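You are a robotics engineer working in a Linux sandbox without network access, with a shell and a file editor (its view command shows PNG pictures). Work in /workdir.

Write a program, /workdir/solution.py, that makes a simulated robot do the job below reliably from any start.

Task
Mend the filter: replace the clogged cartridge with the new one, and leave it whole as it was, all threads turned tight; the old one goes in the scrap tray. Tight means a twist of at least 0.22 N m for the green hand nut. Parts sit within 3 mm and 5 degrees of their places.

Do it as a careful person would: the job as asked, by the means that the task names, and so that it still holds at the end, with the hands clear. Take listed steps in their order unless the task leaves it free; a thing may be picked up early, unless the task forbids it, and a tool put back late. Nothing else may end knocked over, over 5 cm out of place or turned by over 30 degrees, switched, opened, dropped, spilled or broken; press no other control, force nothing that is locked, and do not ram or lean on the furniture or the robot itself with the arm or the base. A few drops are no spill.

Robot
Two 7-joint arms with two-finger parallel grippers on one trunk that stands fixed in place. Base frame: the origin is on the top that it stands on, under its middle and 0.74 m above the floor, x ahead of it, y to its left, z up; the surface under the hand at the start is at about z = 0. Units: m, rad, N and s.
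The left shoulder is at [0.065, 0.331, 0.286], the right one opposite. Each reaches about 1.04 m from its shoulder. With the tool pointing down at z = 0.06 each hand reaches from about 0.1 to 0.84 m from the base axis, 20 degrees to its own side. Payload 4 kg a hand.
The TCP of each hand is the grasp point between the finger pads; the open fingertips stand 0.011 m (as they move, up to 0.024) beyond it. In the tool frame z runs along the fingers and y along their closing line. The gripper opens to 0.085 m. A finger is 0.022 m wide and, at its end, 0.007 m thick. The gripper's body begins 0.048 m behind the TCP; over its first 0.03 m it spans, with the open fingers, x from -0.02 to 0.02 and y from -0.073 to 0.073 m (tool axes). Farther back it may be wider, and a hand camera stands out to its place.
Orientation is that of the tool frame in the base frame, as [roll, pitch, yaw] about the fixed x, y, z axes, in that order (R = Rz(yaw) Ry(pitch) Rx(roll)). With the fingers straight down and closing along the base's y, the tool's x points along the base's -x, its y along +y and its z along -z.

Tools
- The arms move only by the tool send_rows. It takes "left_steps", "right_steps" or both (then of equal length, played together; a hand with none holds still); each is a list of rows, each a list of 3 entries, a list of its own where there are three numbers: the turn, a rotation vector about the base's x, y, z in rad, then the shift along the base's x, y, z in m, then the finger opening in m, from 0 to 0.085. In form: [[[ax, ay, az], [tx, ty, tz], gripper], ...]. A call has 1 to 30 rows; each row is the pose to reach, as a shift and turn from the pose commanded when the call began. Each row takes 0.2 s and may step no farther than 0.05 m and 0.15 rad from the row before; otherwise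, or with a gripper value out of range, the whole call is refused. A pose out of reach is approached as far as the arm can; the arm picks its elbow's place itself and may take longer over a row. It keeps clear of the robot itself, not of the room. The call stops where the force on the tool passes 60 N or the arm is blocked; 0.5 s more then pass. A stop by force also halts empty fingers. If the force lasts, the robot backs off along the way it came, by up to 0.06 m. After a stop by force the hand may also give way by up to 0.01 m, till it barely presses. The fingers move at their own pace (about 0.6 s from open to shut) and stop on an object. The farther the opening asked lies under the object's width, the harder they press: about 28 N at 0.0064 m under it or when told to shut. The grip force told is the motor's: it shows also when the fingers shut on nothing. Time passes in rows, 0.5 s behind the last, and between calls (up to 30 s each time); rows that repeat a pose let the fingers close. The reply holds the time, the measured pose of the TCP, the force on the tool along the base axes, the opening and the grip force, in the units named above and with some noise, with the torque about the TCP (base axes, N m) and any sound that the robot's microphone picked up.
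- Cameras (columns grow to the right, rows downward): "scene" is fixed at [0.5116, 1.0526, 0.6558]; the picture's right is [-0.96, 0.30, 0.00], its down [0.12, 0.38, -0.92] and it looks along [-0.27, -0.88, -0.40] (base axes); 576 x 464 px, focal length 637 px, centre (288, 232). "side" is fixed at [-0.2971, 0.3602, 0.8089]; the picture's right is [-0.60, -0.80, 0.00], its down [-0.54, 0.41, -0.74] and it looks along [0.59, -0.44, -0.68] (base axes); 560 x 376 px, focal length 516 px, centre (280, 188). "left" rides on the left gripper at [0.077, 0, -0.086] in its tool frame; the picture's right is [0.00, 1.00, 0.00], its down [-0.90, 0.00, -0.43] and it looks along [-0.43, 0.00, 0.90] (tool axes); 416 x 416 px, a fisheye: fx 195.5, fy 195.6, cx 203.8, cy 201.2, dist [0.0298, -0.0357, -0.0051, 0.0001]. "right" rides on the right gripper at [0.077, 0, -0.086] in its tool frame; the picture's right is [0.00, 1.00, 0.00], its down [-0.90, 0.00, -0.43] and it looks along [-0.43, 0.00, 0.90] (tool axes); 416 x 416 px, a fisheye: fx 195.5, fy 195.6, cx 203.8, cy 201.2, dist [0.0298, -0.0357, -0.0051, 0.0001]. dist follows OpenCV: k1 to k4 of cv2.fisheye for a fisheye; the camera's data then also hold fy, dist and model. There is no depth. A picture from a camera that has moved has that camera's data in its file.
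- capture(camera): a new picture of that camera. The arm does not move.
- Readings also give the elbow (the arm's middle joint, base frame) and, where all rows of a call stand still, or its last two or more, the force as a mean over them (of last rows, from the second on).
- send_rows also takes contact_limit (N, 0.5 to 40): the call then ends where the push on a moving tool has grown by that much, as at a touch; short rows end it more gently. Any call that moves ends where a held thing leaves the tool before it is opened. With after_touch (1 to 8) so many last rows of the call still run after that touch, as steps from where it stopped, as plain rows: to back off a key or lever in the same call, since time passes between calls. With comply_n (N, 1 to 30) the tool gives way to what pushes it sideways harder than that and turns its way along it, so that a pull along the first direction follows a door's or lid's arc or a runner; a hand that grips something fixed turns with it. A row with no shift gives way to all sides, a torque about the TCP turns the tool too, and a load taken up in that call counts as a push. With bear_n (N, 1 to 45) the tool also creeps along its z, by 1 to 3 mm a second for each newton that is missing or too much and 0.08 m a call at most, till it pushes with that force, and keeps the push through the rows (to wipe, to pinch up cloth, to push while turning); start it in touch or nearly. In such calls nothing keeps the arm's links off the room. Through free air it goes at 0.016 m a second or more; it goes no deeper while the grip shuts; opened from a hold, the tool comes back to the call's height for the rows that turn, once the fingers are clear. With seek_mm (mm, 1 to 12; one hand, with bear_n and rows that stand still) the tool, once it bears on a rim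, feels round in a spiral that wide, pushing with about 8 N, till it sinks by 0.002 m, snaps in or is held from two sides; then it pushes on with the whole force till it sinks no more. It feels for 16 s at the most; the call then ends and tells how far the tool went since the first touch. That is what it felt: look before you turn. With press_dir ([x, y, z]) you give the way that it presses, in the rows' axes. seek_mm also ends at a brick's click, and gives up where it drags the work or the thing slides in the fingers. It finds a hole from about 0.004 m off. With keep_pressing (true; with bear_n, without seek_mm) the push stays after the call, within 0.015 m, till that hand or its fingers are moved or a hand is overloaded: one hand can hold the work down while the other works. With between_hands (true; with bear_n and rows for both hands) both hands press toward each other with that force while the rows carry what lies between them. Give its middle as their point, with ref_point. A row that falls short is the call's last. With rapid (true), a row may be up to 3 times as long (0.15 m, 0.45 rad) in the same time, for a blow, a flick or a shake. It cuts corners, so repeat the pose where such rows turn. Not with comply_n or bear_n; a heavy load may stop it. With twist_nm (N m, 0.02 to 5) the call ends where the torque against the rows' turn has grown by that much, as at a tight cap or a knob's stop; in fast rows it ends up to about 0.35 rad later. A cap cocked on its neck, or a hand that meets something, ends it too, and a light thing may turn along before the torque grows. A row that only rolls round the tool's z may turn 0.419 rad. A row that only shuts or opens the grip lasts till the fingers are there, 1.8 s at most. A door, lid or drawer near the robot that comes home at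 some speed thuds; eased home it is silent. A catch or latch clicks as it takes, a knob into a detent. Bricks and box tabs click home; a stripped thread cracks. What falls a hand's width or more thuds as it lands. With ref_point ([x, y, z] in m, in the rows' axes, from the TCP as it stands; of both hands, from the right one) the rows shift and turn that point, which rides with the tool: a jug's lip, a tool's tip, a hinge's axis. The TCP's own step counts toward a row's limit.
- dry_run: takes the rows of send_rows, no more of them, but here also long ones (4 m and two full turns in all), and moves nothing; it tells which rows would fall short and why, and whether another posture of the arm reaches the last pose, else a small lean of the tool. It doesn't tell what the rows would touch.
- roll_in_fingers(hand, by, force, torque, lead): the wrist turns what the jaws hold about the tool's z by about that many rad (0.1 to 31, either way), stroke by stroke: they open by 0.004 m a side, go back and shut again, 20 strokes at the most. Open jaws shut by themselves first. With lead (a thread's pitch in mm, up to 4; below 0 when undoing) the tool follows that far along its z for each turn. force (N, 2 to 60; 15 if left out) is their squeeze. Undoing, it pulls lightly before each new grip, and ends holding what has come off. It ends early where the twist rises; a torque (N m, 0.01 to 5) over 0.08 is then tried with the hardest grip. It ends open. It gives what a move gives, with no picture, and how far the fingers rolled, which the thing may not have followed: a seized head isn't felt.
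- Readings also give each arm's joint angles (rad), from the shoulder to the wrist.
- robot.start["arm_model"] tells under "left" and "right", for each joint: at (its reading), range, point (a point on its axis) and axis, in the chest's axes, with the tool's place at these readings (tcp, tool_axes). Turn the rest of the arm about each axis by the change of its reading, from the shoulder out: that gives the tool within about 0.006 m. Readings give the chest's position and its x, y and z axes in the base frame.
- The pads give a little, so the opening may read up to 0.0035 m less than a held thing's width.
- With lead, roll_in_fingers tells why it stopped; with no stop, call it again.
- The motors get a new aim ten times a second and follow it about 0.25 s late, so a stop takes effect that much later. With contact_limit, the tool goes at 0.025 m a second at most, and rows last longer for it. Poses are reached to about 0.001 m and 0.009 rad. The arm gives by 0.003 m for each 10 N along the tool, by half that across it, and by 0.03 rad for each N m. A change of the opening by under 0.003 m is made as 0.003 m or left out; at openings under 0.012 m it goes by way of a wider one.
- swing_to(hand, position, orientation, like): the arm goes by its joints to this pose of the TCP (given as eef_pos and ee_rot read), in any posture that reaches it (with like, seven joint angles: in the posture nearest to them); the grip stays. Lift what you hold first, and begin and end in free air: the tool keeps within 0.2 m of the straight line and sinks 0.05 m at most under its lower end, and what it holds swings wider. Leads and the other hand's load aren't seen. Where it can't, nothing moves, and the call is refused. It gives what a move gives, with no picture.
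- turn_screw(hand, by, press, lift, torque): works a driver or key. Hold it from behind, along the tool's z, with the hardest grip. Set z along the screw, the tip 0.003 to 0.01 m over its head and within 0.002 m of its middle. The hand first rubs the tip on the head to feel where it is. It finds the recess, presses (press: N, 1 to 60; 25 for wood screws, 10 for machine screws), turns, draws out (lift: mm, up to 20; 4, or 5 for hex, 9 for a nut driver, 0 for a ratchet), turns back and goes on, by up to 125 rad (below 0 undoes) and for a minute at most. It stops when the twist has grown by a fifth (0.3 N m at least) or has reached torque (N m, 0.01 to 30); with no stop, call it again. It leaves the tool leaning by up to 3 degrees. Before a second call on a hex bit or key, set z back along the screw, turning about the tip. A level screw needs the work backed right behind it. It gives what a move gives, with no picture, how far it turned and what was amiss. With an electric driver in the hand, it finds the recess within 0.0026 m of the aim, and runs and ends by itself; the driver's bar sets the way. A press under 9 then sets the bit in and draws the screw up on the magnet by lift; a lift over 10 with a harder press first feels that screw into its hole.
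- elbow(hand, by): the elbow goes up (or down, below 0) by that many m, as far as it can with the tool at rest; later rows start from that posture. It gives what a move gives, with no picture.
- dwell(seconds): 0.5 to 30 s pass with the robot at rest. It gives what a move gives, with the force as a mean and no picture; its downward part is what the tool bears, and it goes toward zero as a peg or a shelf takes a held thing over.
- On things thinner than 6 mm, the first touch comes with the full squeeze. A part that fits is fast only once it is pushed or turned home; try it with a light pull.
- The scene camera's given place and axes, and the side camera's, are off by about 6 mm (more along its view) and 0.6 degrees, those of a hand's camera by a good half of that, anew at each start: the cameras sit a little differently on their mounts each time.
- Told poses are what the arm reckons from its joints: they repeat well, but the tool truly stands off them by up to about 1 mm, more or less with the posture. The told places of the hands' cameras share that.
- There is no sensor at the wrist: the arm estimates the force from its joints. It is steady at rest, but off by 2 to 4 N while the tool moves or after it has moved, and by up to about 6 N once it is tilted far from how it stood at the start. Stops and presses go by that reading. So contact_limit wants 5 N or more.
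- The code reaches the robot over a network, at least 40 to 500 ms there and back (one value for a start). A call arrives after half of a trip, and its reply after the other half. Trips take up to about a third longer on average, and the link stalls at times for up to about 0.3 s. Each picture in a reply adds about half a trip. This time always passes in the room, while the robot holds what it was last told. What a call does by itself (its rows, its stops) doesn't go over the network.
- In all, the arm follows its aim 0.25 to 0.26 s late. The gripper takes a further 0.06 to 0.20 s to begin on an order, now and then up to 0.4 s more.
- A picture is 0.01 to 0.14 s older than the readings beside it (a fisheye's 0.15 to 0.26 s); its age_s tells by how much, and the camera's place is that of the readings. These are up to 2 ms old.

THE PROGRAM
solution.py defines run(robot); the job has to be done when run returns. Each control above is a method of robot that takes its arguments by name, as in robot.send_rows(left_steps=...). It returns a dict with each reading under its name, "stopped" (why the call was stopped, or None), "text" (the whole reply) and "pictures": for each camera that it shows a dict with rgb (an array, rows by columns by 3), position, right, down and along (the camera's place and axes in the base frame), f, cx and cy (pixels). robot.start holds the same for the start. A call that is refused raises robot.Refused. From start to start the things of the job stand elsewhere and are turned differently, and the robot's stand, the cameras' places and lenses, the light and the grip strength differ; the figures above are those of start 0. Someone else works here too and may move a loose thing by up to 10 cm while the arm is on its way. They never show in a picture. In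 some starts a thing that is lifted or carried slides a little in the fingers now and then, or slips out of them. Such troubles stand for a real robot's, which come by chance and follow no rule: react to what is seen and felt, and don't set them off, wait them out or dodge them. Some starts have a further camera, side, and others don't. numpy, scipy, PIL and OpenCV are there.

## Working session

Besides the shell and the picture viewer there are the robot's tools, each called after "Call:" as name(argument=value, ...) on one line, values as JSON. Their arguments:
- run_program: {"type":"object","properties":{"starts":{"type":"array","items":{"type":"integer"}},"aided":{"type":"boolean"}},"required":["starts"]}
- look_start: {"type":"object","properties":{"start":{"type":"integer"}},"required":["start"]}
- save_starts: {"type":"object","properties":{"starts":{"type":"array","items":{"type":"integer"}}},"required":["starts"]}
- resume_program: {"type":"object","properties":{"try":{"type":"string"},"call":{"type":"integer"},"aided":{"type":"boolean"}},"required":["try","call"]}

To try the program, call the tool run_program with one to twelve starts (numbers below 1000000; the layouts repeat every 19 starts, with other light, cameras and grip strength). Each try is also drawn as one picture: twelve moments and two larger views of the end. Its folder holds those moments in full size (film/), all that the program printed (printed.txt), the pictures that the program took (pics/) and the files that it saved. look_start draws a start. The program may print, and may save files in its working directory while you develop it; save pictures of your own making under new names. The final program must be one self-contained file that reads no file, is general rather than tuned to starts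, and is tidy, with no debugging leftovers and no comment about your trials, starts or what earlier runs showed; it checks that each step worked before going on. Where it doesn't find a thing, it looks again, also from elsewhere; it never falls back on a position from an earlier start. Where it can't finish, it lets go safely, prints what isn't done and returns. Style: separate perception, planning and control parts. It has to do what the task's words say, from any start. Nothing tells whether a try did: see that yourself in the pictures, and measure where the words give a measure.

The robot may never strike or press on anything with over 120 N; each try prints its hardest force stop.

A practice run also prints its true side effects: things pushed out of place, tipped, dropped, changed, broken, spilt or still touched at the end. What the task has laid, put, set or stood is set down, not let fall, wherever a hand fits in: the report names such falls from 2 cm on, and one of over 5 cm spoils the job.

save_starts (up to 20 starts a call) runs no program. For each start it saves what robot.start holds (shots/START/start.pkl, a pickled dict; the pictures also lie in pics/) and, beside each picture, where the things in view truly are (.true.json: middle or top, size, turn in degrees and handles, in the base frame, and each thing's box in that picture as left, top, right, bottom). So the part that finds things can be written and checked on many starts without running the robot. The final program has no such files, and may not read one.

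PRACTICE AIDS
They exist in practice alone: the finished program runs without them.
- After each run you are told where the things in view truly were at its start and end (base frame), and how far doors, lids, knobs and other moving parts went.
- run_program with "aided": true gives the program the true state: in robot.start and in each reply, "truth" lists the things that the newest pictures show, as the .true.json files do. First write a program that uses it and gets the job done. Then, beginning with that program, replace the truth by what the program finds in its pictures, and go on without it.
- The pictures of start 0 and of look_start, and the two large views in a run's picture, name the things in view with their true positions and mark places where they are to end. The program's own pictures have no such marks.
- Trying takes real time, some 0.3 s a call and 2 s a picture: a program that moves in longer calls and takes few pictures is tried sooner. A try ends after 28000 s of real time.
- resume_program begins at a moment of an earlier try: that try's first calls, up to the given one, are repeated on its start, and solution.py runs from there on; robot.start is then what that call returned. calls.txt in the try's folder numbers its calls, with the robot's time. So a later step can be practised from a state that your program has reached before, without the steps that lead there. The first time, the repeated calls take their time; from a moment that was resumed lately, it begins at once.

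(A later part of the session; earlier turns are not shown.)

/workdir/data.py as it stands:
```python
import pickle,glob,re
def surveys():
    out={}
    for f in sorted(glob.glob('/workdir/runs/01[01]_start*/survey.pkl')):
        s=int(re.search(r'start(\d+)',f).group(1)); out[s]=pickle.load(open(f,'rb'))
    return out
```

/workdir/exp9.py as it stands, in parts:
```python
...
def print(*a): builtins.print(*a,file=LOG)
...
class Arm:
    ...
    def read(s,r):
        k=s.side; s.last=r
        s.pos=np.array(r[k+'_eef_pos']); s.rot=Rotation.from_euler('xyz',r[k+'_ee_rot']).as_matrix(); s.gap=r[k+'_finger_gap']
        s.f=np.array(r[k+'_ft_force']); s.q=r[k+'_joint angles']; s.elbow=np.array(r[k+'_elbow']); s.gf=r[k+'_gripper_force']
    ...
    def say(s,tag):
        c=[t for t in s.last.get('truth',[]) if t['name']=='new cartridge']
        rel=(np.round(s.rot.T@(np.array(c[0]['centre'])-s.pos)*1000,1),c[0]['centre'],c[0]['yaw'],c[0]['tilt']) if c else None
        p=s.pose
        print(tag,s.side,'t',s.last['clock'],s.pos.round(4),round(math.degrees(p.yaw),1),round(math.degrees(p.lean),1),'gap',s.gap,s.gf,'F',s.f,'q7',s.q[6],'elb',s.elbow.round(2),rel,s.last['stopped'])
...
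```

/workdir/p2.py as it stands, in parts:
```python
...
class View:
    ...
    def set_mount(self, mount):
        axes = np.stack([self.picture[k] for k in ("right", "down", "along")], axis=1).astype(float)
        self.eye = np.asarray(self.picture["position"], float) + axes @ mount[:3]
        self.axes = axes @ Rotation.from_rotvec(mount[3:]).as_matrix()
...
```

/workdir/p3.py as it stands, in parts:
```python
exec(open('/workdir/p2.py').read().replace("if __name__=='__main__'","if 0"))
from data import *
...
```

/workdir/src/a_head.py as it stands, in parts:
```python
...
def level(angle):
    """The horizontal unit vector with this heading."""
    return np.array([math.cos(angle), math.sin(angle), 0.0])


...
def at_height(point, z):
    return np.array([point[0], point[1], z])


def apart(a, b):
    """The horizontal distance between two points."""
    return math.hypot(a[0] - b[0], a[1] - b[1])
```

View /workdir/v/a.png

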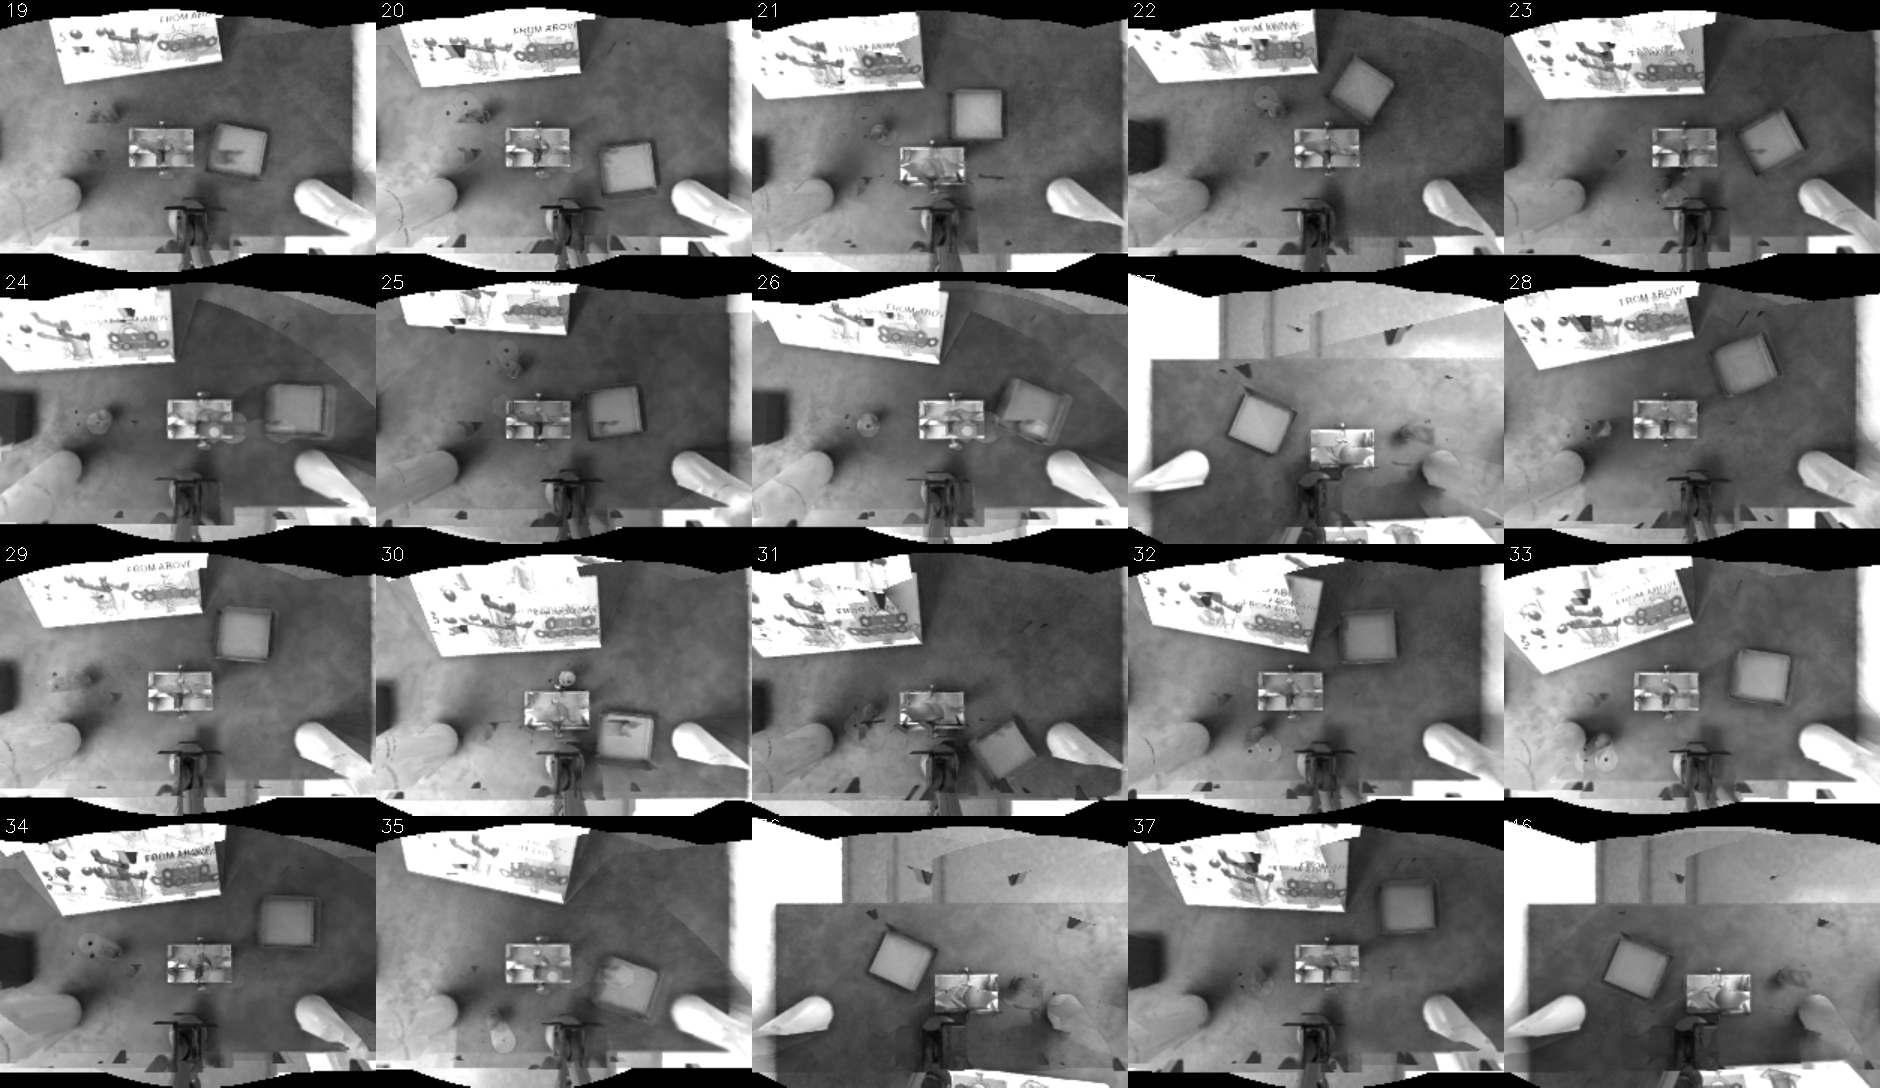

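```bash
cd /workdir && cat > src/b_shapes.py <<'EOF'
# ---------------------------------------------------------------------------------------------
# The things of the job
# ---------------------------------------------------------------------------------------------

@dataclass(frozen=True)
class Shape:
    radius: float          # half its outer width
    height: float          # of its body
    width: float           # finger gap when it is held
    grip: float            # TCP over its foot when it is held upright
    seat: float            # height of its foot when it is fitted
    entry: float           # height of the first thing that its foot has to pass on the way there
    pin: float = 0.0       # how far a pin stands out of its top
    length: float = 0.0    # 0 for round things


NUT = Shape(radius=0.0176, height=0.026, width=0.0304, grip=0.026, seat=0.152, entry=0.169)
YOKE = Shape(radius=0.013, height=0.012, width=0.026, grip=0.0255, seat=0.140, entry=0.169,
             length=0.140)
BELL = Shape(radius=0.028, height=0.100, width=0.0545, grip=0.085, seat=0.040, entry=0.136,
             pin=0.021)
CARTRIDGE = Shape(radius=0.0205, height=0.096, width=0.040, grip=0.083, seat=0.040, entry=0.085)

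CAP_RADIUS = 0.007         # the pale disc on top of a nut
BORE_RADIUS = 0.006        # the hole through a cartridge
PIN_RADIUS = 0.005
STUD_SPACING = 0.112
STUD_TOP = 0.169
NUT_TOP = NUT.seat + NUT.height
THREAD_PITCH = 0.00125
THREAD_LENGTH = 0.008
TRAY_SIDE, TRAY_RIM, TRAY_FLOOR = 0.135, 0.035, 0.004

UPRIGHT, LYING, UPSIDE_DOWN = 0.0, math.pi / 2, math.pi


@dataclass(eq=False)
class Part:
    """A loose part and how it rests. The heading is that of the yoke's length or of a lying
    part's top end; the pitch is the angle of its axis from the vertical."""
    name: str
    shape: Shape
    colour: str
    centre: np.ndarray
    heading: float = 0.0
    pitch: float = UPRIGHT

    @property
    def axis(self):
        return level(self.heading) * math.sin(self.pitch) + UP * math.cos(self.pitch)

    @property
    def half_height(self):
        return self.shape.width / 2 if self.pitch == LYING else self.shape.height / 2

    @property
    def foot(self):
        return self.centre[2] - self.half_height

    @property
    def top(self):
        pin = self.shape.pin if self.pitch == UPRIGHT else 0.0
        return self.centre[2] + self.half_height + pin

    def resting(self, place, heading=None, pitch=UPRIGHT):
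        """This part with its foot at the given place."""
        part = replace(self, heading=self.heading if heading is None else heading, pitch=pitch)
        part.centre = np.asarray(place, float) + UP * part.half_height
        return part

    def become(self, other):
        self.centre, self.heading, self.pitch = other.centre, other.heading, other.pitch

    def spheres(self):
        """Rows of x, y, z and radius that roughly fill it."""
        shape = self.shape
        if shape.length:
            line, half = level(self.heading), shape.length / 2 - shape.radius
        else:
            line, half = self.axis, max(0.0, shape.height / 2 - 0.6 * shape.radius)
        steps = np.linspace(-half, half, 1 + 2 * math.ceil(half / 0.015))
        return np.c_[self.centre + steps[:, None] * line, np.full(len(steps), shape.radius)]


@dataclass
class Tray:
    centre: np.ndarray
    heading: float

    def holds(self, point, margin=0.0):
        offset = at_height(point - self.centre, 0.0)
        sides = [abs(offset @ level(self.heading + turn)) for turn in (0, math.pi / 2)]
        return max(sides) < TRAY_SIDE / 2 - margin


EOF
cat > src/c_perception.py <<'EOF'
# ---------------------------------------------------------------------------------------------
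# Perception
# ---------------------------------------------------------------------------------------------

class View:
    """A picture of a hand camera, as channels that are high on things of one colour."""

    def __init__(self, picture, mount):
        self.picture = picture
        self.set_mount(mount)
        rgb = picture["rgb"].astype(np.float32)
        plain = rgb[(rgb.mean(2) > 40) & (rgb.mean(2) < 220)]
        if len(plain):
            rgb /= np.median(plain / plain.mean(1, keepdims=True), axis=0)
        red, green, blue = rgb.transpose(2, 0, 1)
        grey = rgb.mean(2)
        self.channels = {
            "light": np.log(grey + 20),
            "pale": np.log(red + 60),
            "green": np.minimum(green - red, 2 * (green - blue)) / (grey + 30),
            "blue": np.minimum(blue - red, 4 * (blue - green) + 20) / (grey + 30),
            "red": (red - np.maximum(green, blue)) / (grey + 30),
            "brown": np.minimum(red - blue, 2 * (green - blue)) / (grey + 30),
        }

    def set_mount(self, mount):
        """Correct the camera's told place by a shift and a turn, both in its own axes."""
        axes = np.stack([self.picture[key] for key in ("right", "down", "along")], axis=1)
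        self.eye = np.asarray(self.picture["position"], float) + axes @ mount[:3]
        self.axes = axes @ Rotation.from_rotvec(mount[3:]).as_matrix()

    def project(self, points):
        lens = self.picture
        x, y, z = np.moveaxis((points - self.eye) @ self.axes, -1, 0)
        off = np.hypot(x, y) + 1e-9
        angle = np.arctan2(off, z)
        bent = angle * np.polyval([*lens["dist"][::-1], 1.0], angle ** 2)
        scale = np.where(angle < 1.03, bent, 9.0) / off
        return np.stack([lens["cx"] + lens["f"] * scale * x, lens["cy"] + lens["fy"] * scale * y], -1)

    def sample(self, channel, points):
        """The channel where these points show; NaN outside the picture."""
        u, v = np.moveaxis(self.project(points), -1, 0)
        return ndimage.map_coordinates(self.channels[channel], [v, u], order=1, cval=np.nan)

    def clear_of_fingers(self, points):
        _, down, along = np.moveaxis((points - self.eye) @ self.axes, -1, 0)
        return down < 0.12 * along

    def pixel_at(self, point):
        return np.linalg.norm(point - self.eye) / self.picture["f"]


@dataclass
class Outline:
    """A level contour across which a channel falls, along the normals. With a depth, it is the
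    top of a prism whose sides have the same colour."""
    points: np.ndarray
    normals: np.ndarray
    channel: str
    depth: float = 0.0

    def turned(self, angle):
        turn = Rotation.from_rotvec(UP * angle).as_matrix()
        return replace(self, points=self.points @ turn.T, normals=self.normals @ turn.T)

    def __add__(self, other):
        return replace(self, points=np.r_[self.points, other.points],
                       normals=np.r_[self.normals, other.normals])


def circle(radius, channel, count=36, hole=False, depth=0.0):
    normals = np.array([level(a) for a in np.linspace(0, 2 * math.pi, count, endpoint=False)])
    return Outline(radius * normals, -normals if hole else normals, channel, depth)


def rectangle(length, width, channel, depth=0.0):
    points, normals = [], []
    for turn, (ahead, across, count) in enumerate([(length, width, 6), (width, length, 10)] * 2):
        normal, side = level(turn * math.pi / 2), level((turn + 1) * math.pi / 2)
        for step in np.linspace(-1, 1, count) * (across / 2 - 0.006):
            points.append(normal * ahead / 2 + side * step)
            normals.append(normal)
    return Outline(np.array(points), np.array(normals), channel, depth)


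def grid_about(centre, count, cell):
    steps = np.arange(-count, count + 1) * cell
    x, y = np.meshgrid(steps, steps, indexing="ij")
    return np.stack([x, y, 0 * x], -1) + centre


def match(views, outline, centre, half, band, headings=(0.0,), least=0.45):
    """Where, within half of the centre and at its height, the views show the outline to within
    the band: a list of (share of the outline that shows, place, heading), best first."""
    cell = band / 2.5
    count = math.ceil(half / cell)
    pad = math.ceil((np.linalg.norm(outline.points, axis=1).max() + band) / cell) + 1
    size = 2 * count + 1
    shares = np.zeros((len(views), len(headings), size, size), np.float32)
    for view, share in zip(views, shares):
        plans = np.array([view.sample(outline.channel, grid_about(centre - UP * drop, count + pad, cell))
                          for drop in {0.0, outline.depth}])

        def shifted(offset):
            i, j = np.round(offset[:2] / cell).astype(int) + pad
            return plans[:, i:i + size, j:j + size]

        for heading, total in zip(headings, share):
            turned = outline.turned(heading)
            for point, normal in zip(turned.points, turned.normals):
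                fall = np.nan_to_num(shifted(point - band * normal) - shifted(point + band * normal))
                total += np.clip(fall.max(0) / 0.2, -1, 1) / len(turned.points)
    shares = np.sort(shares, axis=0)[-2:].mean(0)
    shares = ndimage.gaussian_filter(shares, (0, 1, 1), mode="nearest")
    best, grid = shares.max(0), grid_about(centre, count, cell)
    tops = (best == ndimage.maximum_filter(best, 2 * round(0.015 / cell) + 1)) & (best > least)
    found = [(float(best[i, j]), grid[i, j], headings[shares[:, i, j].argmax()])
             for i, j in np.argwhere(tops)]
    return sorted(found, key=lambda entry: -entry[0])


def fit_outline(view, outline, centre, heading, reach):
    """Slide the outline onto the picture's edges, to a fraction of a pixel.
    Gives its place and heading, or None where the edges don't bear it out."""
    centre, pixel, swell = centre.copy(), view.pixel_at(centre), 0.0
    for span in (reach, 0.6 * reach, 0.6 * reach):
        turned = outline.turned(heading)
        facing = np.sum(turned.normals * (view.eye - centre - turned.points), axis=1) > 0
        points = centre + turned.points - np.outer(facing, UP * outline.depth)
        offsets = np.linspace(-span, span, 41) + swell
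        profiles = view.sample(outline.channel, points[:, None] + offsets[:, None] * turned.normals[:, None])
        falls = np.nan_to_num(-ndimage.gaussian_filter1d(profiles, 14 * pixel / span, axis=1, order=1,
                                                         mode="nearest"))
        steepest = falls.max(1)
        weights = np.clip(falls - 0.6 * steepest[:, None], 0, None) + 1e-12
        edges = weights @ offsets / weights.sum(1)
        sharpness = np.clip(steepest * 20 * pixel / span / 0.04, 0, 1)
        system = np.c_[turned.normals[:, :2], np.cross(turned.points, turned.normals)[:, 2],
                       np.ones(len(edges))]
        trust = sharpness
        for _ in range(8):
            change = np.linalg.lstsq(system * trust[:, None], edges * trust, rcond=1e-6)[0]
            misfit = (edges - system @ change) / pixel
            trust = sharpness / np.hypot(1, misfit / 0.4)
        centre[:2] += change[:2]
        heading, swell = heading + change[2], change[3]
    agreeing = np.mean((abs(misfit) < 0.7) & (sharpness > 0.5))
    log("      fit", outline.channel, "agree %.2f swell %.1f px %.2f" % (agreeing, swell * 1000, pixel * 1000))  # dbg
    return (centre, heading) if agreeing > 0.5 and abs(swell) < 0.001 + 0.8 * pixel else None


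def top_outline(part):
    """The outline by which the top of an upright part is measured."""
    shape = part.shape
    if shape is NUT:
        return circle(CAP_RADIUS, "pale")
    if shape is YOKE:
        return rectangle(shape.length, 2 * shape.radius, "blue", depth=shape.height)
    if shape is BELL:
        return circle(shape.radius, "light", 48)
    return circle(shape.radius, "light") + circle(BORE_RADIUS, "light", 24, hole=True)


def colour_agrees(view, part):
    """Tell the two cartridges apart, and a nut from any other pale spot."""
    if part.shape not in (NUT, CARTRIDGE):
        return True
    ring = part.centre + UP * part.half_height + circle(0.0115, part.colour).points
    if part.shape is NUT:
        return np.mean(view.sample("green", ring) > 0.03) > 0.6
    return (np.median(view.sample("brown", ring)) > 0.15) == (part.colour == "brown")


def measure(view, part, half=0.015):
    """The upright part as this view shows it, close to where it is thought to be, or None."""
    outline = top_outline(part)
    headings = [part.heading + turn for turn in ((-0.2, -0.1, 0, 0.1, 0.2) if part.shape.length else (0,))]
    top = part.centre + UP * part.half_height
    for share, place, heading in match([view], outline, top, half, 0.0035, headings)[:2]:
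        log("      match", part.name, round(share, 2), (place * 1000).round(1))  # dbg
        fitted = fit_outline(view, outline, place, heading, 0.004)
        if fitted:
            seen = part.resting(at_height(fitted[0], part.foot), fitted[1])
            if colour_agrees(view, seen):
                return seen
    return None


def find_studs(view):
    """The tops of two nuts that stand on a blue yoke, or None."""
    knob = circle(NUT.radius, "green", 24)
    knobs = [place for _, place, _ in match([view], knob, at_height(view.eye, NUT_TOP - 0.008), 0.3, 0.007)]
    for first, second in itertools.combinations(knobs, 2):
        line = at_height(first, NUT.seat) + np.linspace(0.25, 0.75, 15)[:, None] * (second - first)
        if abs(apart(first, second) - STUD_SPACING) < 0.015 and np.mean(view.sample("blue", line) > 0.15) > 0.3:
            return np.array(sorted([at_height(first, NUT_TOP), at_height(second, NUT_TOP)], key=lambda p: p[1]))
    return None


def calibrate(views, studs):
    """From views of both nuts, find how the camera sits on the hand and where the studs are.
    Gives (mount, studs), or None where the views don't agree."""
    sightings = []
    for view, (index, stud) in itertools.product(views, enumerate(studs)):
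        nut = measure(view, Part("nut", NUT, "green", stud - UP * NUT.height / 2), 0.016)
        if nut:
            sightings.append((view, index, view.project(at_height(nut.centre, NUT_TOP))))
    if len(sightings) < 8:
        return None

    def places(values):
        return np.c_[values[6:].reshape(2, 2), [NUT_TOP, NUT_TOP]]

    def misfits(values):
        for view in views:
            view.set_mount(values[:6])
        tops = places(values)
        pixels = np.concatenate([view.project(tops[index]) - pixel for view, index, pixel in sightings])
        return np.r_[pixels / 0.4, values[:3] / 0.006, values[3:6] / 0.01,
                     (apart(*tops) - STUD_SPACING) / 0.0003]

    best = least_squares(misfits, np.r_[np.zeros(6), studs[:, :2].ravel()], x_scale=0.001, loss="soft_l1").x
    return (best[:6], places(best)) if np.median(abs(misfits(best))) < 1.0 else None


def find_tray(views, near, half):
    outline = rectangle(TRAY_SIDE, TRAY_SIDE, "red", depth=TRAY_RIM)
    found = match(views, outline, at_height(near, TRAY_RIM), half, 0.012, np.radians(range(0, 90, 6)), 0.5)
    return Tray(at_height(found[0][1], 0.0), found[0][2]) if found else None


class TableMap:
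    """The table seen from above. It is dark; what is bright in all views hides it or is no table."""

    CELL = 0.005

    def __init__(self, views, centre):
        self.grid = grid_about(at_height(centre, 0.0), 130, self.CELL)
        self.distance = np.linalg.norm(self.grid - self.grid[130, 130], axis=-1)
        plans = []
        for view in views:
            plan = np.where(view.clear_of_fingers(self.grid), view.sample("light", self.grid), np.nan)
            plans.append(plan - np.nanpercentile(plan[self.distance < 0.25], 25))
        darkest = np.nan_to_num(np.fmin.reduce(plans), nan=9.0)
        self.brightness = ndimage.median_filter(darkest, 3)
        self.room = ndimage.distance_transform_edt(self.brightness < 0.3) * self.CELL
        blobs, _ = ndimage.label(ndimage.binary_opening(self.brightness > 0.6, iterations=2)
                                 & (self.distance > 0.1))
        large = (np.bincount(blobs.ravel()) > 0.01 / self.CELL ** 2)[blobs] & (blobs > 0)
        depth = ndimage.distance_transform_edt(~large) * self.CELL
        foreign = ndimage.distance_transform_edt(depth < 0.04) * self.CELL > 0.04
        self.foreign_depth = ndimage.distance_transform_edt(foreign | large) * self.CELL

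    def lookup(self, layer, point):
        i, j = np.clip(np.round((point - self.grid[0, 0])[:2] / self.CELL), 0, len(layer) - 1).astype(int)
        return layer[i, j]


EOF
cat > t1.py <<'EOF'
src=''.join(open(f'/workdir/src/{f}.py').read() for f in ('a_head','b_shapes','c_perception'))
def log(*a): pass
exec(src)
from data import *
import time
def prep(s,logs,t):
    V=[View(p,np.zeros(6)) for k,p,_,_ in logs]; cal={}
    for o in (0,7):
        W=V[o:o+7]; r=calibrate(W[:1]+W[2:],find_studs(W[0])); cal[logs[o][0]]=r
        for v in W: v.set_mount(r[0])
    return V,cal
if __name__=='__main__':
    ims=[]
    for s,(logs,t) in surveys().items():
        t0=time.time()
        V,cal=prep(s,logs,t); F=cal['left'][1].mean(0)
        W=[V[i] for i in (0,1,6,7,8,13)]
        t1=time.time(); M=TableMap(W,F); t2=time.time()
        tray=find_tray([V[i] for i in (0,1,7,8)],F,0.35); t3=time.time()
        c=Part('new',CARTRIDGE,'light',np.zeros(3))
        f=match([V[i] for i in (0,1,7,8)],top_outline(c),at_height(F,0.096),0.35,0.005,least=0.3); t4=time.time()
        T={x['name']:x for x in t}
        tc=np.array(T['new cartridge']['centre']); tt=T['scrap tray']; tt=np.array(tt.get('centre',tt.get('top')))
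        print(s,'tray err',None if tray is None else ((tray.centre-tt)[:2]*1000).round(),'cart',[(round(a,2),int(apart(p,tc)*1000)) for a,p,_ in f[:3]],np.round(np.diff([t0,t1,t2,t3,t4]),1))
        im=np.stack([np.clip(M.brightness*150+80,0,255)]*3,-1).astype(np.uint8)
        im[M.room>0.05,1]+=60; im[M.foreign_depth>0,2]=255; im[M.foreign_depth>0,0]=100; im[M.foreign_depth>0.04,1]=60
        im=cv2.resize(np.ascontiguousarray(im[::-1,::-1][30:220]),None,fx=1.45,fy=1.45); cv2.putText(im,str(s),(4,16),0,0.6,(0,0,0),2); ims.append(im)
    cv2.imwrite('v/a.png',np.vstack([np.hstack(ims[i:i+5]) for i in range(0,20,5)]))
EOF
python3 t1.py
```

```text
19 tray err [ 1. -1.] cart [(1.0, 1), (0.57, 274), (0.51, 162)] [1.8 0.1 1.1 0.4]
20 tray err [-6. -4.] cart [(1.0, 0), (0.57, 283), (0.52, 138)] [1.2 0.1 1.  0.6]
21 tray err [1. 0.] cart [(1.0, 0), (0.67, 116), (0.66, 203)] [1.5 0.2 1.3 0.7]
22 tray err [1. 2.] cart [(1.0, 2), (0.55, 128), (0.53, 114)] [1.3 0.1 0.9 0.6]
23 tray err [-5. -4.] cart [(1.0, 0), (0.52, 256), (0.52, 162)] [1.4 0.1 1.  0.5]
24 tray err [ 3. -2.] cart [(1.0, 2), (0.58, 231), (0.54, 248)] [1.5 0.2 1.3 0.7]
25 tray err [-3. -4.] cart [(1.0, 1), (0.54, 136), (0.53, 284)] [1.4 0.2 1.3 0.7]
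26 tray err [ 3. -1.] cart [(1.0, 0), (0.54, 230), (0.52, 212)] [1.7 0.2 1.3 0.7]
27 tray err [-2.  4.] cart [(1.0, 1), (0.65, 255), (0.6, 348)] [1.7 0.2 1.4 0.8]
28 tray err [-3. -1.] cart [(1.0, 0), (0.52, 170), (0.51, 305)] [1.6 0.1 1.2 0.8]
29 tray err [5. 0.] cart [(1.0, 0), (0.55, 334), (0.52, 248)] [1.6 0.2 1.1 0.5]
30 tray err [-1. -5.] cart [(0.99, 1), (0.66, 96), (0.62, 75)] [1.5 0.2 1.3 0.6]
31 tray err [-0. -2.] cart [(1.0, 0), (0.72, 114), (0.67, 211)] [1.7 0.2 1.2 0.7]
32 tray err [ 1. -2.] cart [(1.0, 1), (0.58, 119), (0.51, 289)] [1.6 0.2 1.3 0.6]
33 tray err [ 3. -3.] cart [(1.0, 2), (0.57, 202), (0.5, 245)] [1.6 0.2 1.4 0.7]
34 tray err [ 2. -5.] cart [(1.0, 2), (0.54, 292), (0.53, 213)] [1.6 0.2 1.2 0.6]
35 tray err [-0. -4.] cart [(1.0, 1), (0.58, 152), (0.55, 213)] [1.5 0.1 1.3 0.7]
36 tray err [-1.  1.] cart [(1.0, 2), (0.69, 204), (0.64, 309)] [1.5 0.2 1.3 0.7]
37 tray err [2. 2.] cart [(1.0, 0), (0.52, 186), (0.51, 189)] [1.4 0.1 1.1 0.5]
46 tray err [-4.  3.] cart [(1.0, 0), (0.63, 257), (0.62, 349)] [1.5 0.2 1.2 0.6]
```

View /workdir/v/a.png

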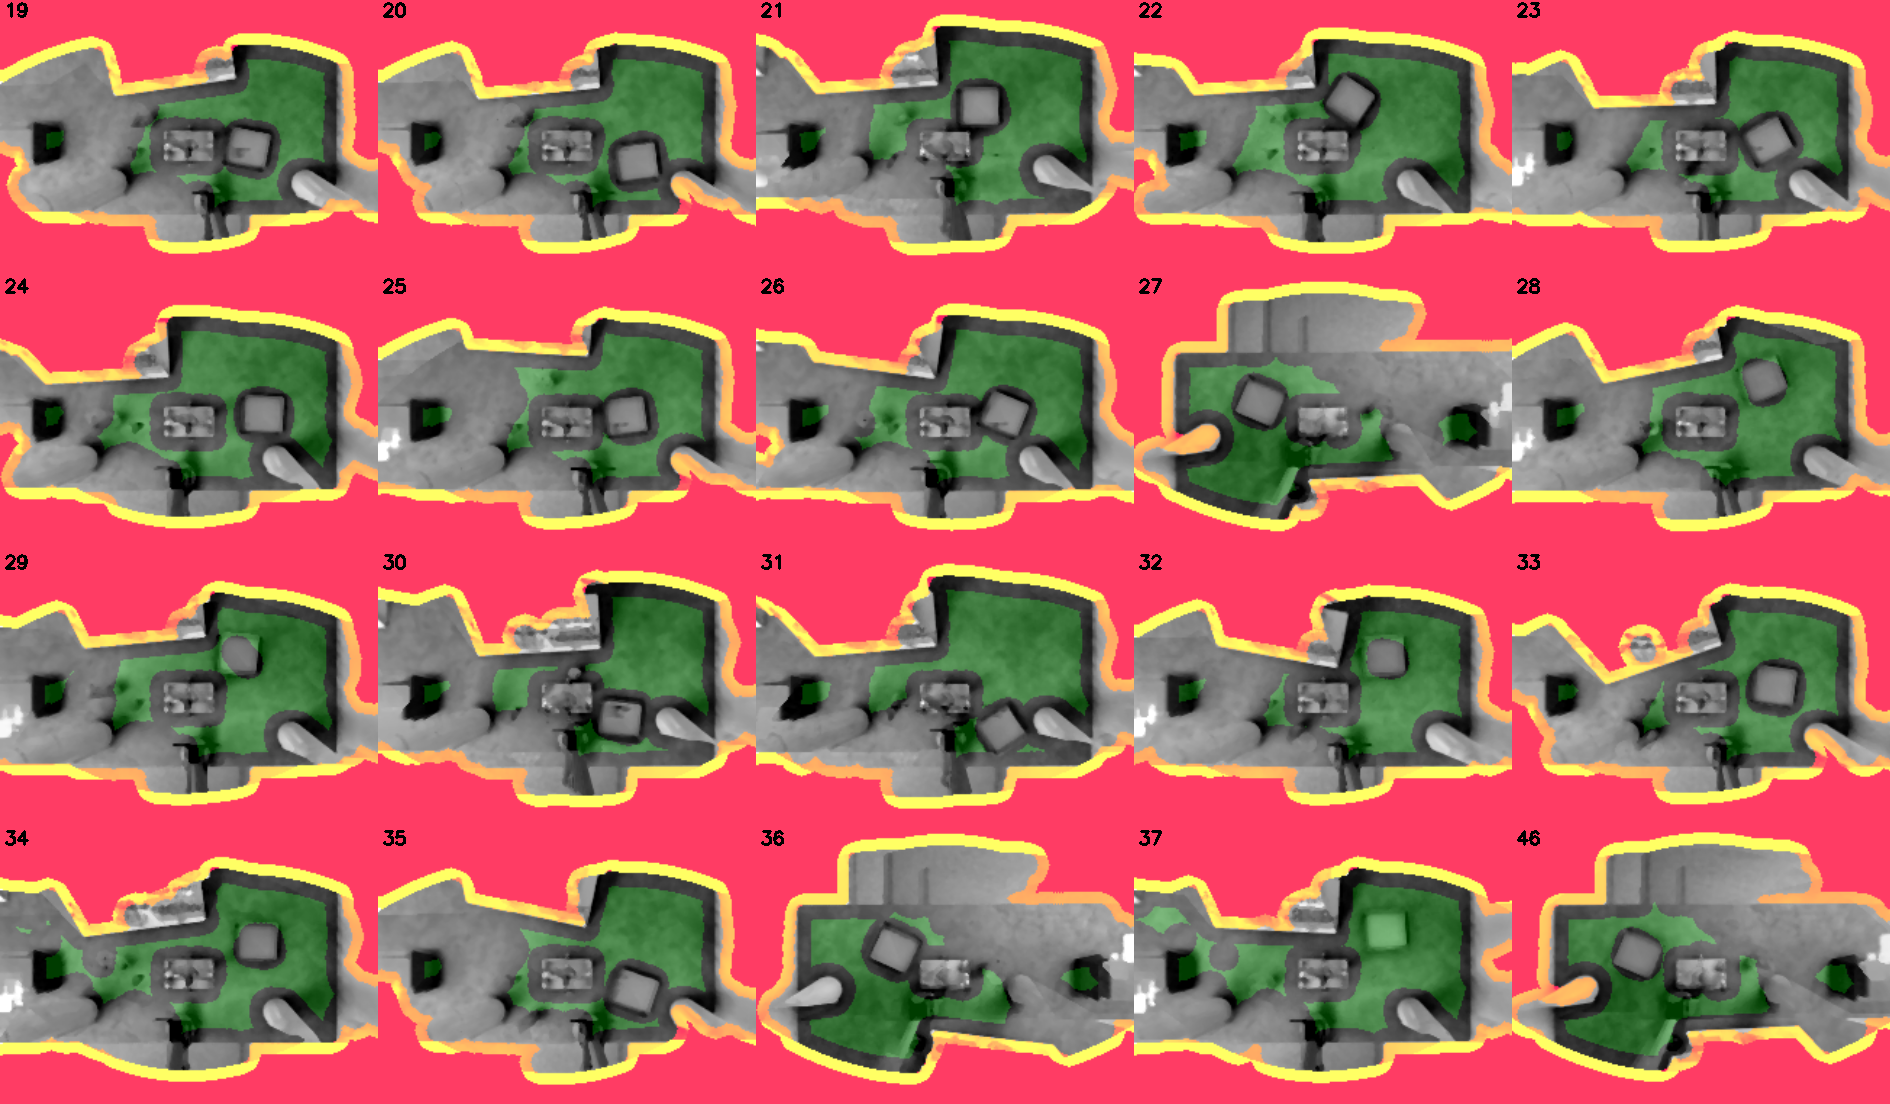

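```bash
cd /workdir && ls -la . src && cat src/a_head.py src/b_shapes.py
```

```text
.:
total 140
drwxr-xr-x  8 agent agent 4096 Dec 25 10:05 .
drwxr-xr-x 22 root  root  4096 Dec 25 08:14 ..
-rw-r--r--  1 agent agent 6733 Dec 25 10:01 cal.pkl
-rw-r--r--  1 agent agent 1762 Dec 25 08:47 cam.py
-rw-r--r--  1 agent agent  222 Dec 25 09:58 data.py
-rw-r--r--  1 agent agent 1088 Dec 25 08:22 exp1.py
-rw-r--r--  1 agent agent  906 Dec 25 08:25 exp2.py
-rw-r--r--  1 agent agent  286 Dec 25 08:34 exp3.py
-rw-r--r--  1 agent agent 2389 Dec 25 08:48 exp4.py
-rw-r--r--  1 agent agent 1961 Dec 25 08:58 exp5.py
-rw-r--r--  1 agent agent 1379 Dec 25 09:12 exp6.py
-rw-r--r--  1 agent agent  672 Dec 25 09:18 exp7.py
-rw-r--r--  1 agent agent 6315 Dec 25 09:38 exp8.py
-rw-r--r--  1 agent agent 6787 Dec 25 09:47 exp9.py
-rw-r--r--  1 agent agent 3225 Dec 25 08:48 lib0.py
-rw-r--r--  1 agent agent  773 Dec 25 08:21 montage.py
-rw-r--r--  1 agent agent 1758 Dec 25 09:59 p1.py
-rw-r--r--  1 agent agent 6961 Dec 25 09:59 p2.py
-rw-r--r--  1 agent agent 1165 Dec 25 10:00 p3.py
drwxr-xr-x  2 agent agent 4096 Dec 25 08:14 pics
-rw-r--r--  1 agent agent 1976 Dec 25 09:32 proto1.py
drwxr-xr-x 30 agent agent 4096 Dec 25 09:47 runs
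drwxr-xr-x 21 agent agent 4096 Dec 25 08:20 shots
-rw-r--r--  1 agent agent  685 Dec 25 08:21 show_truth.py
-rw-r--r--  1 agent agent 6787 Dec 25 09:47 solution.py
drwxr-xr-x  2 agent agent 4096 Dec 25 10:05 src
drwxr-xr-x  3 agent agent 4096 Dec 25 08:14 start0
-rw-r--r--  1 agent agent 1653 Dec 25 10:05 t1.py
-rw-r--r--  1 agent agent  703 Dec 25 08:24 tile.py
drwxr-xr-x  2 agent agent 4096 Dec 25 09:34 v

src:
total 32
drwxr-xr-x 2 agent agent  4096 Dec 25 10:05 .
drwxr-xr-x 8 agent agent  4096 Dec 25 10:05 ..
-rw-r--r-- 1 agent agent  1093 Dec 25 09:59 a_head.py
-rw-r--r-- 1 agent agent  3558 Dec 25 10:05 b_shapes.py
-rw-r--r-- 1 agent agent 12689 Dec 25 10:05 c_perception.py
"""Mend the filter: open it, scrap the clogged cartridge, fit the new one, close it.

The file has five parts: the shapes of the things, perception, planning, control, and the job.
Lengths are in metres and angles in radians, in the robot's base frame unless said otherwise.
"""
import itertools
import math
from dataclasses import dataclass, field, replace

import cv2
import numpy as np
from scipy import ndimage
from scipy.optimize import least_squares
from scipy.spatial.transform import Rotation

UP = np.array([0.0, 0.0, 1.0])


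class Trouble(Exception):
    """A step cannot be finished."""


def wrap(angle, period=2 * math.pi):
    return (angle + period / 2) % period - period / 2


def level(angle):
    """The horizontal unit vector with this heading."""
    return np.array([math.cos(angle), math.sin(angle), 0.0])


def heading_of(vector):
    return math.atan2(vector[1], vector[0])


def at_height(point, z):
    return np.array([point[0], point[1], z])


def apart(a, b):
    """The horizontal distance between two points."""
    return math.hypot(a[0] - b[0], a[1] - b[1])


# ---------------------------------------------------------------------------------------------
# The things of the job
# ---------------------------------------------------------------------------------------------

@dataclass(frozen=True)
class Shape:
    radius: float          # half its outer width
    height: float          # of its body
    width: float           # finger gap when it is held
    grip: float            # TCP over its foot when it is held upright
    seat: float            # height of its foot when it is fitted
    entry: float           # height of the first thing that its foot has to pass on the way there
    pin: float = 0.0       # how far a pin stands out of its top
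    length: float = 0.0    # 0 for round things


NUT = Shape(radius=0.0176, height=0.026, width=0.0304, grip=0.026, seat=0.152, entry=0.169)
YOKE = Shape(radius=0.013, height=0.012, width=0.026, grip=0.0255, seat=0.140, entry=0.169,
             length=0.140)
BELL = Shape(radius=0.028, height=0.100, width=0.0545, grip=0.085, seat=0.040, entry=0.136,
             pin=0.021)
CARTRIDGE = Shape(radius=0.0205, height=0.096, width=0.040, grip=0.083, seat=0.040, entry=0.085)

CAP_RADIUS = 0.007         # the pale disc on top of a nut
BORE_RADIUS = 0.006        # the hole through a cartridge
PIN_RADIUS = 0.005
STUD_SPACING = 0.112
STUD_TOP = 0.169
NUT_TOP = NUT.seat + NUT.height
THREAD_PITCH = 0.00125
THREAD_LENGTH = 0.008
TRAY_SIDE, TRAY_RIM, TRAY_FLOOR = 0.135, 0.035, 0.004

UPRIGHT, LYING, UPSIDE_DOWN = 0.0, math.pi / 2, math.pi


@dataclass(eq=False)
class Part:
    """A loose part and how it rests. The heading is that of the yoke's length or of a lying
    part's top end; the pitch is the angle of its axis from the vertical."""
    name: str
    shape: Shape
    colour: str
    centre: np.ndarray
    heading: float = 0.0
    pitch: float = UPRIGHT

    @property
    def axis(self):
        return level(self.heading) * math.sin(self.pitch) + UP * math.cos(self.pitch)

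    @property
    def half_height(self):
        return self.shape.width / 2 if self.pitch == LYING else self.shape.height / 2

    @property
    def foot(self):
        return self.centre[2] - self.half_height

    @property
    def top(self):
        pin = self.shape.pin if self.pitch == UPRIGHT else 0.0
        return self.centre[2] + self.half_height + pin

    def resting(self, place, heading=None, pitch=UPRIGHT):
        """This part with its foot at the given place."""
        part = replace(self, heading=self.heading if heading is None else heading, pitch=pitch)
        part.centre = np.asarray(place, float) + UP * part.half_height
        return part

    def become(self, other):
        self.centre, self.heading, self.pitch = other.centre, other.heading, other.pitch

    def spheres(self):
        """Rows of x, y, z and radius that roughly fill it."""
        shape = self.shape
        if shape.length:
            line, half = level(self.heading), shape.length / 2 - shape.radius
        else:
            line, half = self.axis, max(0.0, shape.height / 2 - 0.6 * shape.radius)
        steps = np.linspace(-half, half, 1 + 2 * math.ceil(half / 0.015))
        return np.c_[self.centre + steps[:, None] * line, np.full(len(steps), shape.radius)]


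@dataclass
class Tray:
    centre: np.ndarray
    heading: float

    def holds(self, point, margin=0.0):
        offset = at_height(point - self.centre, 0.0)
        sides = [abs(offset @ level(self.heading + turn)) for turn in (0, math.pi / 2)]
        return max(sides) < TRAY_SIDE / 2 - margin
```

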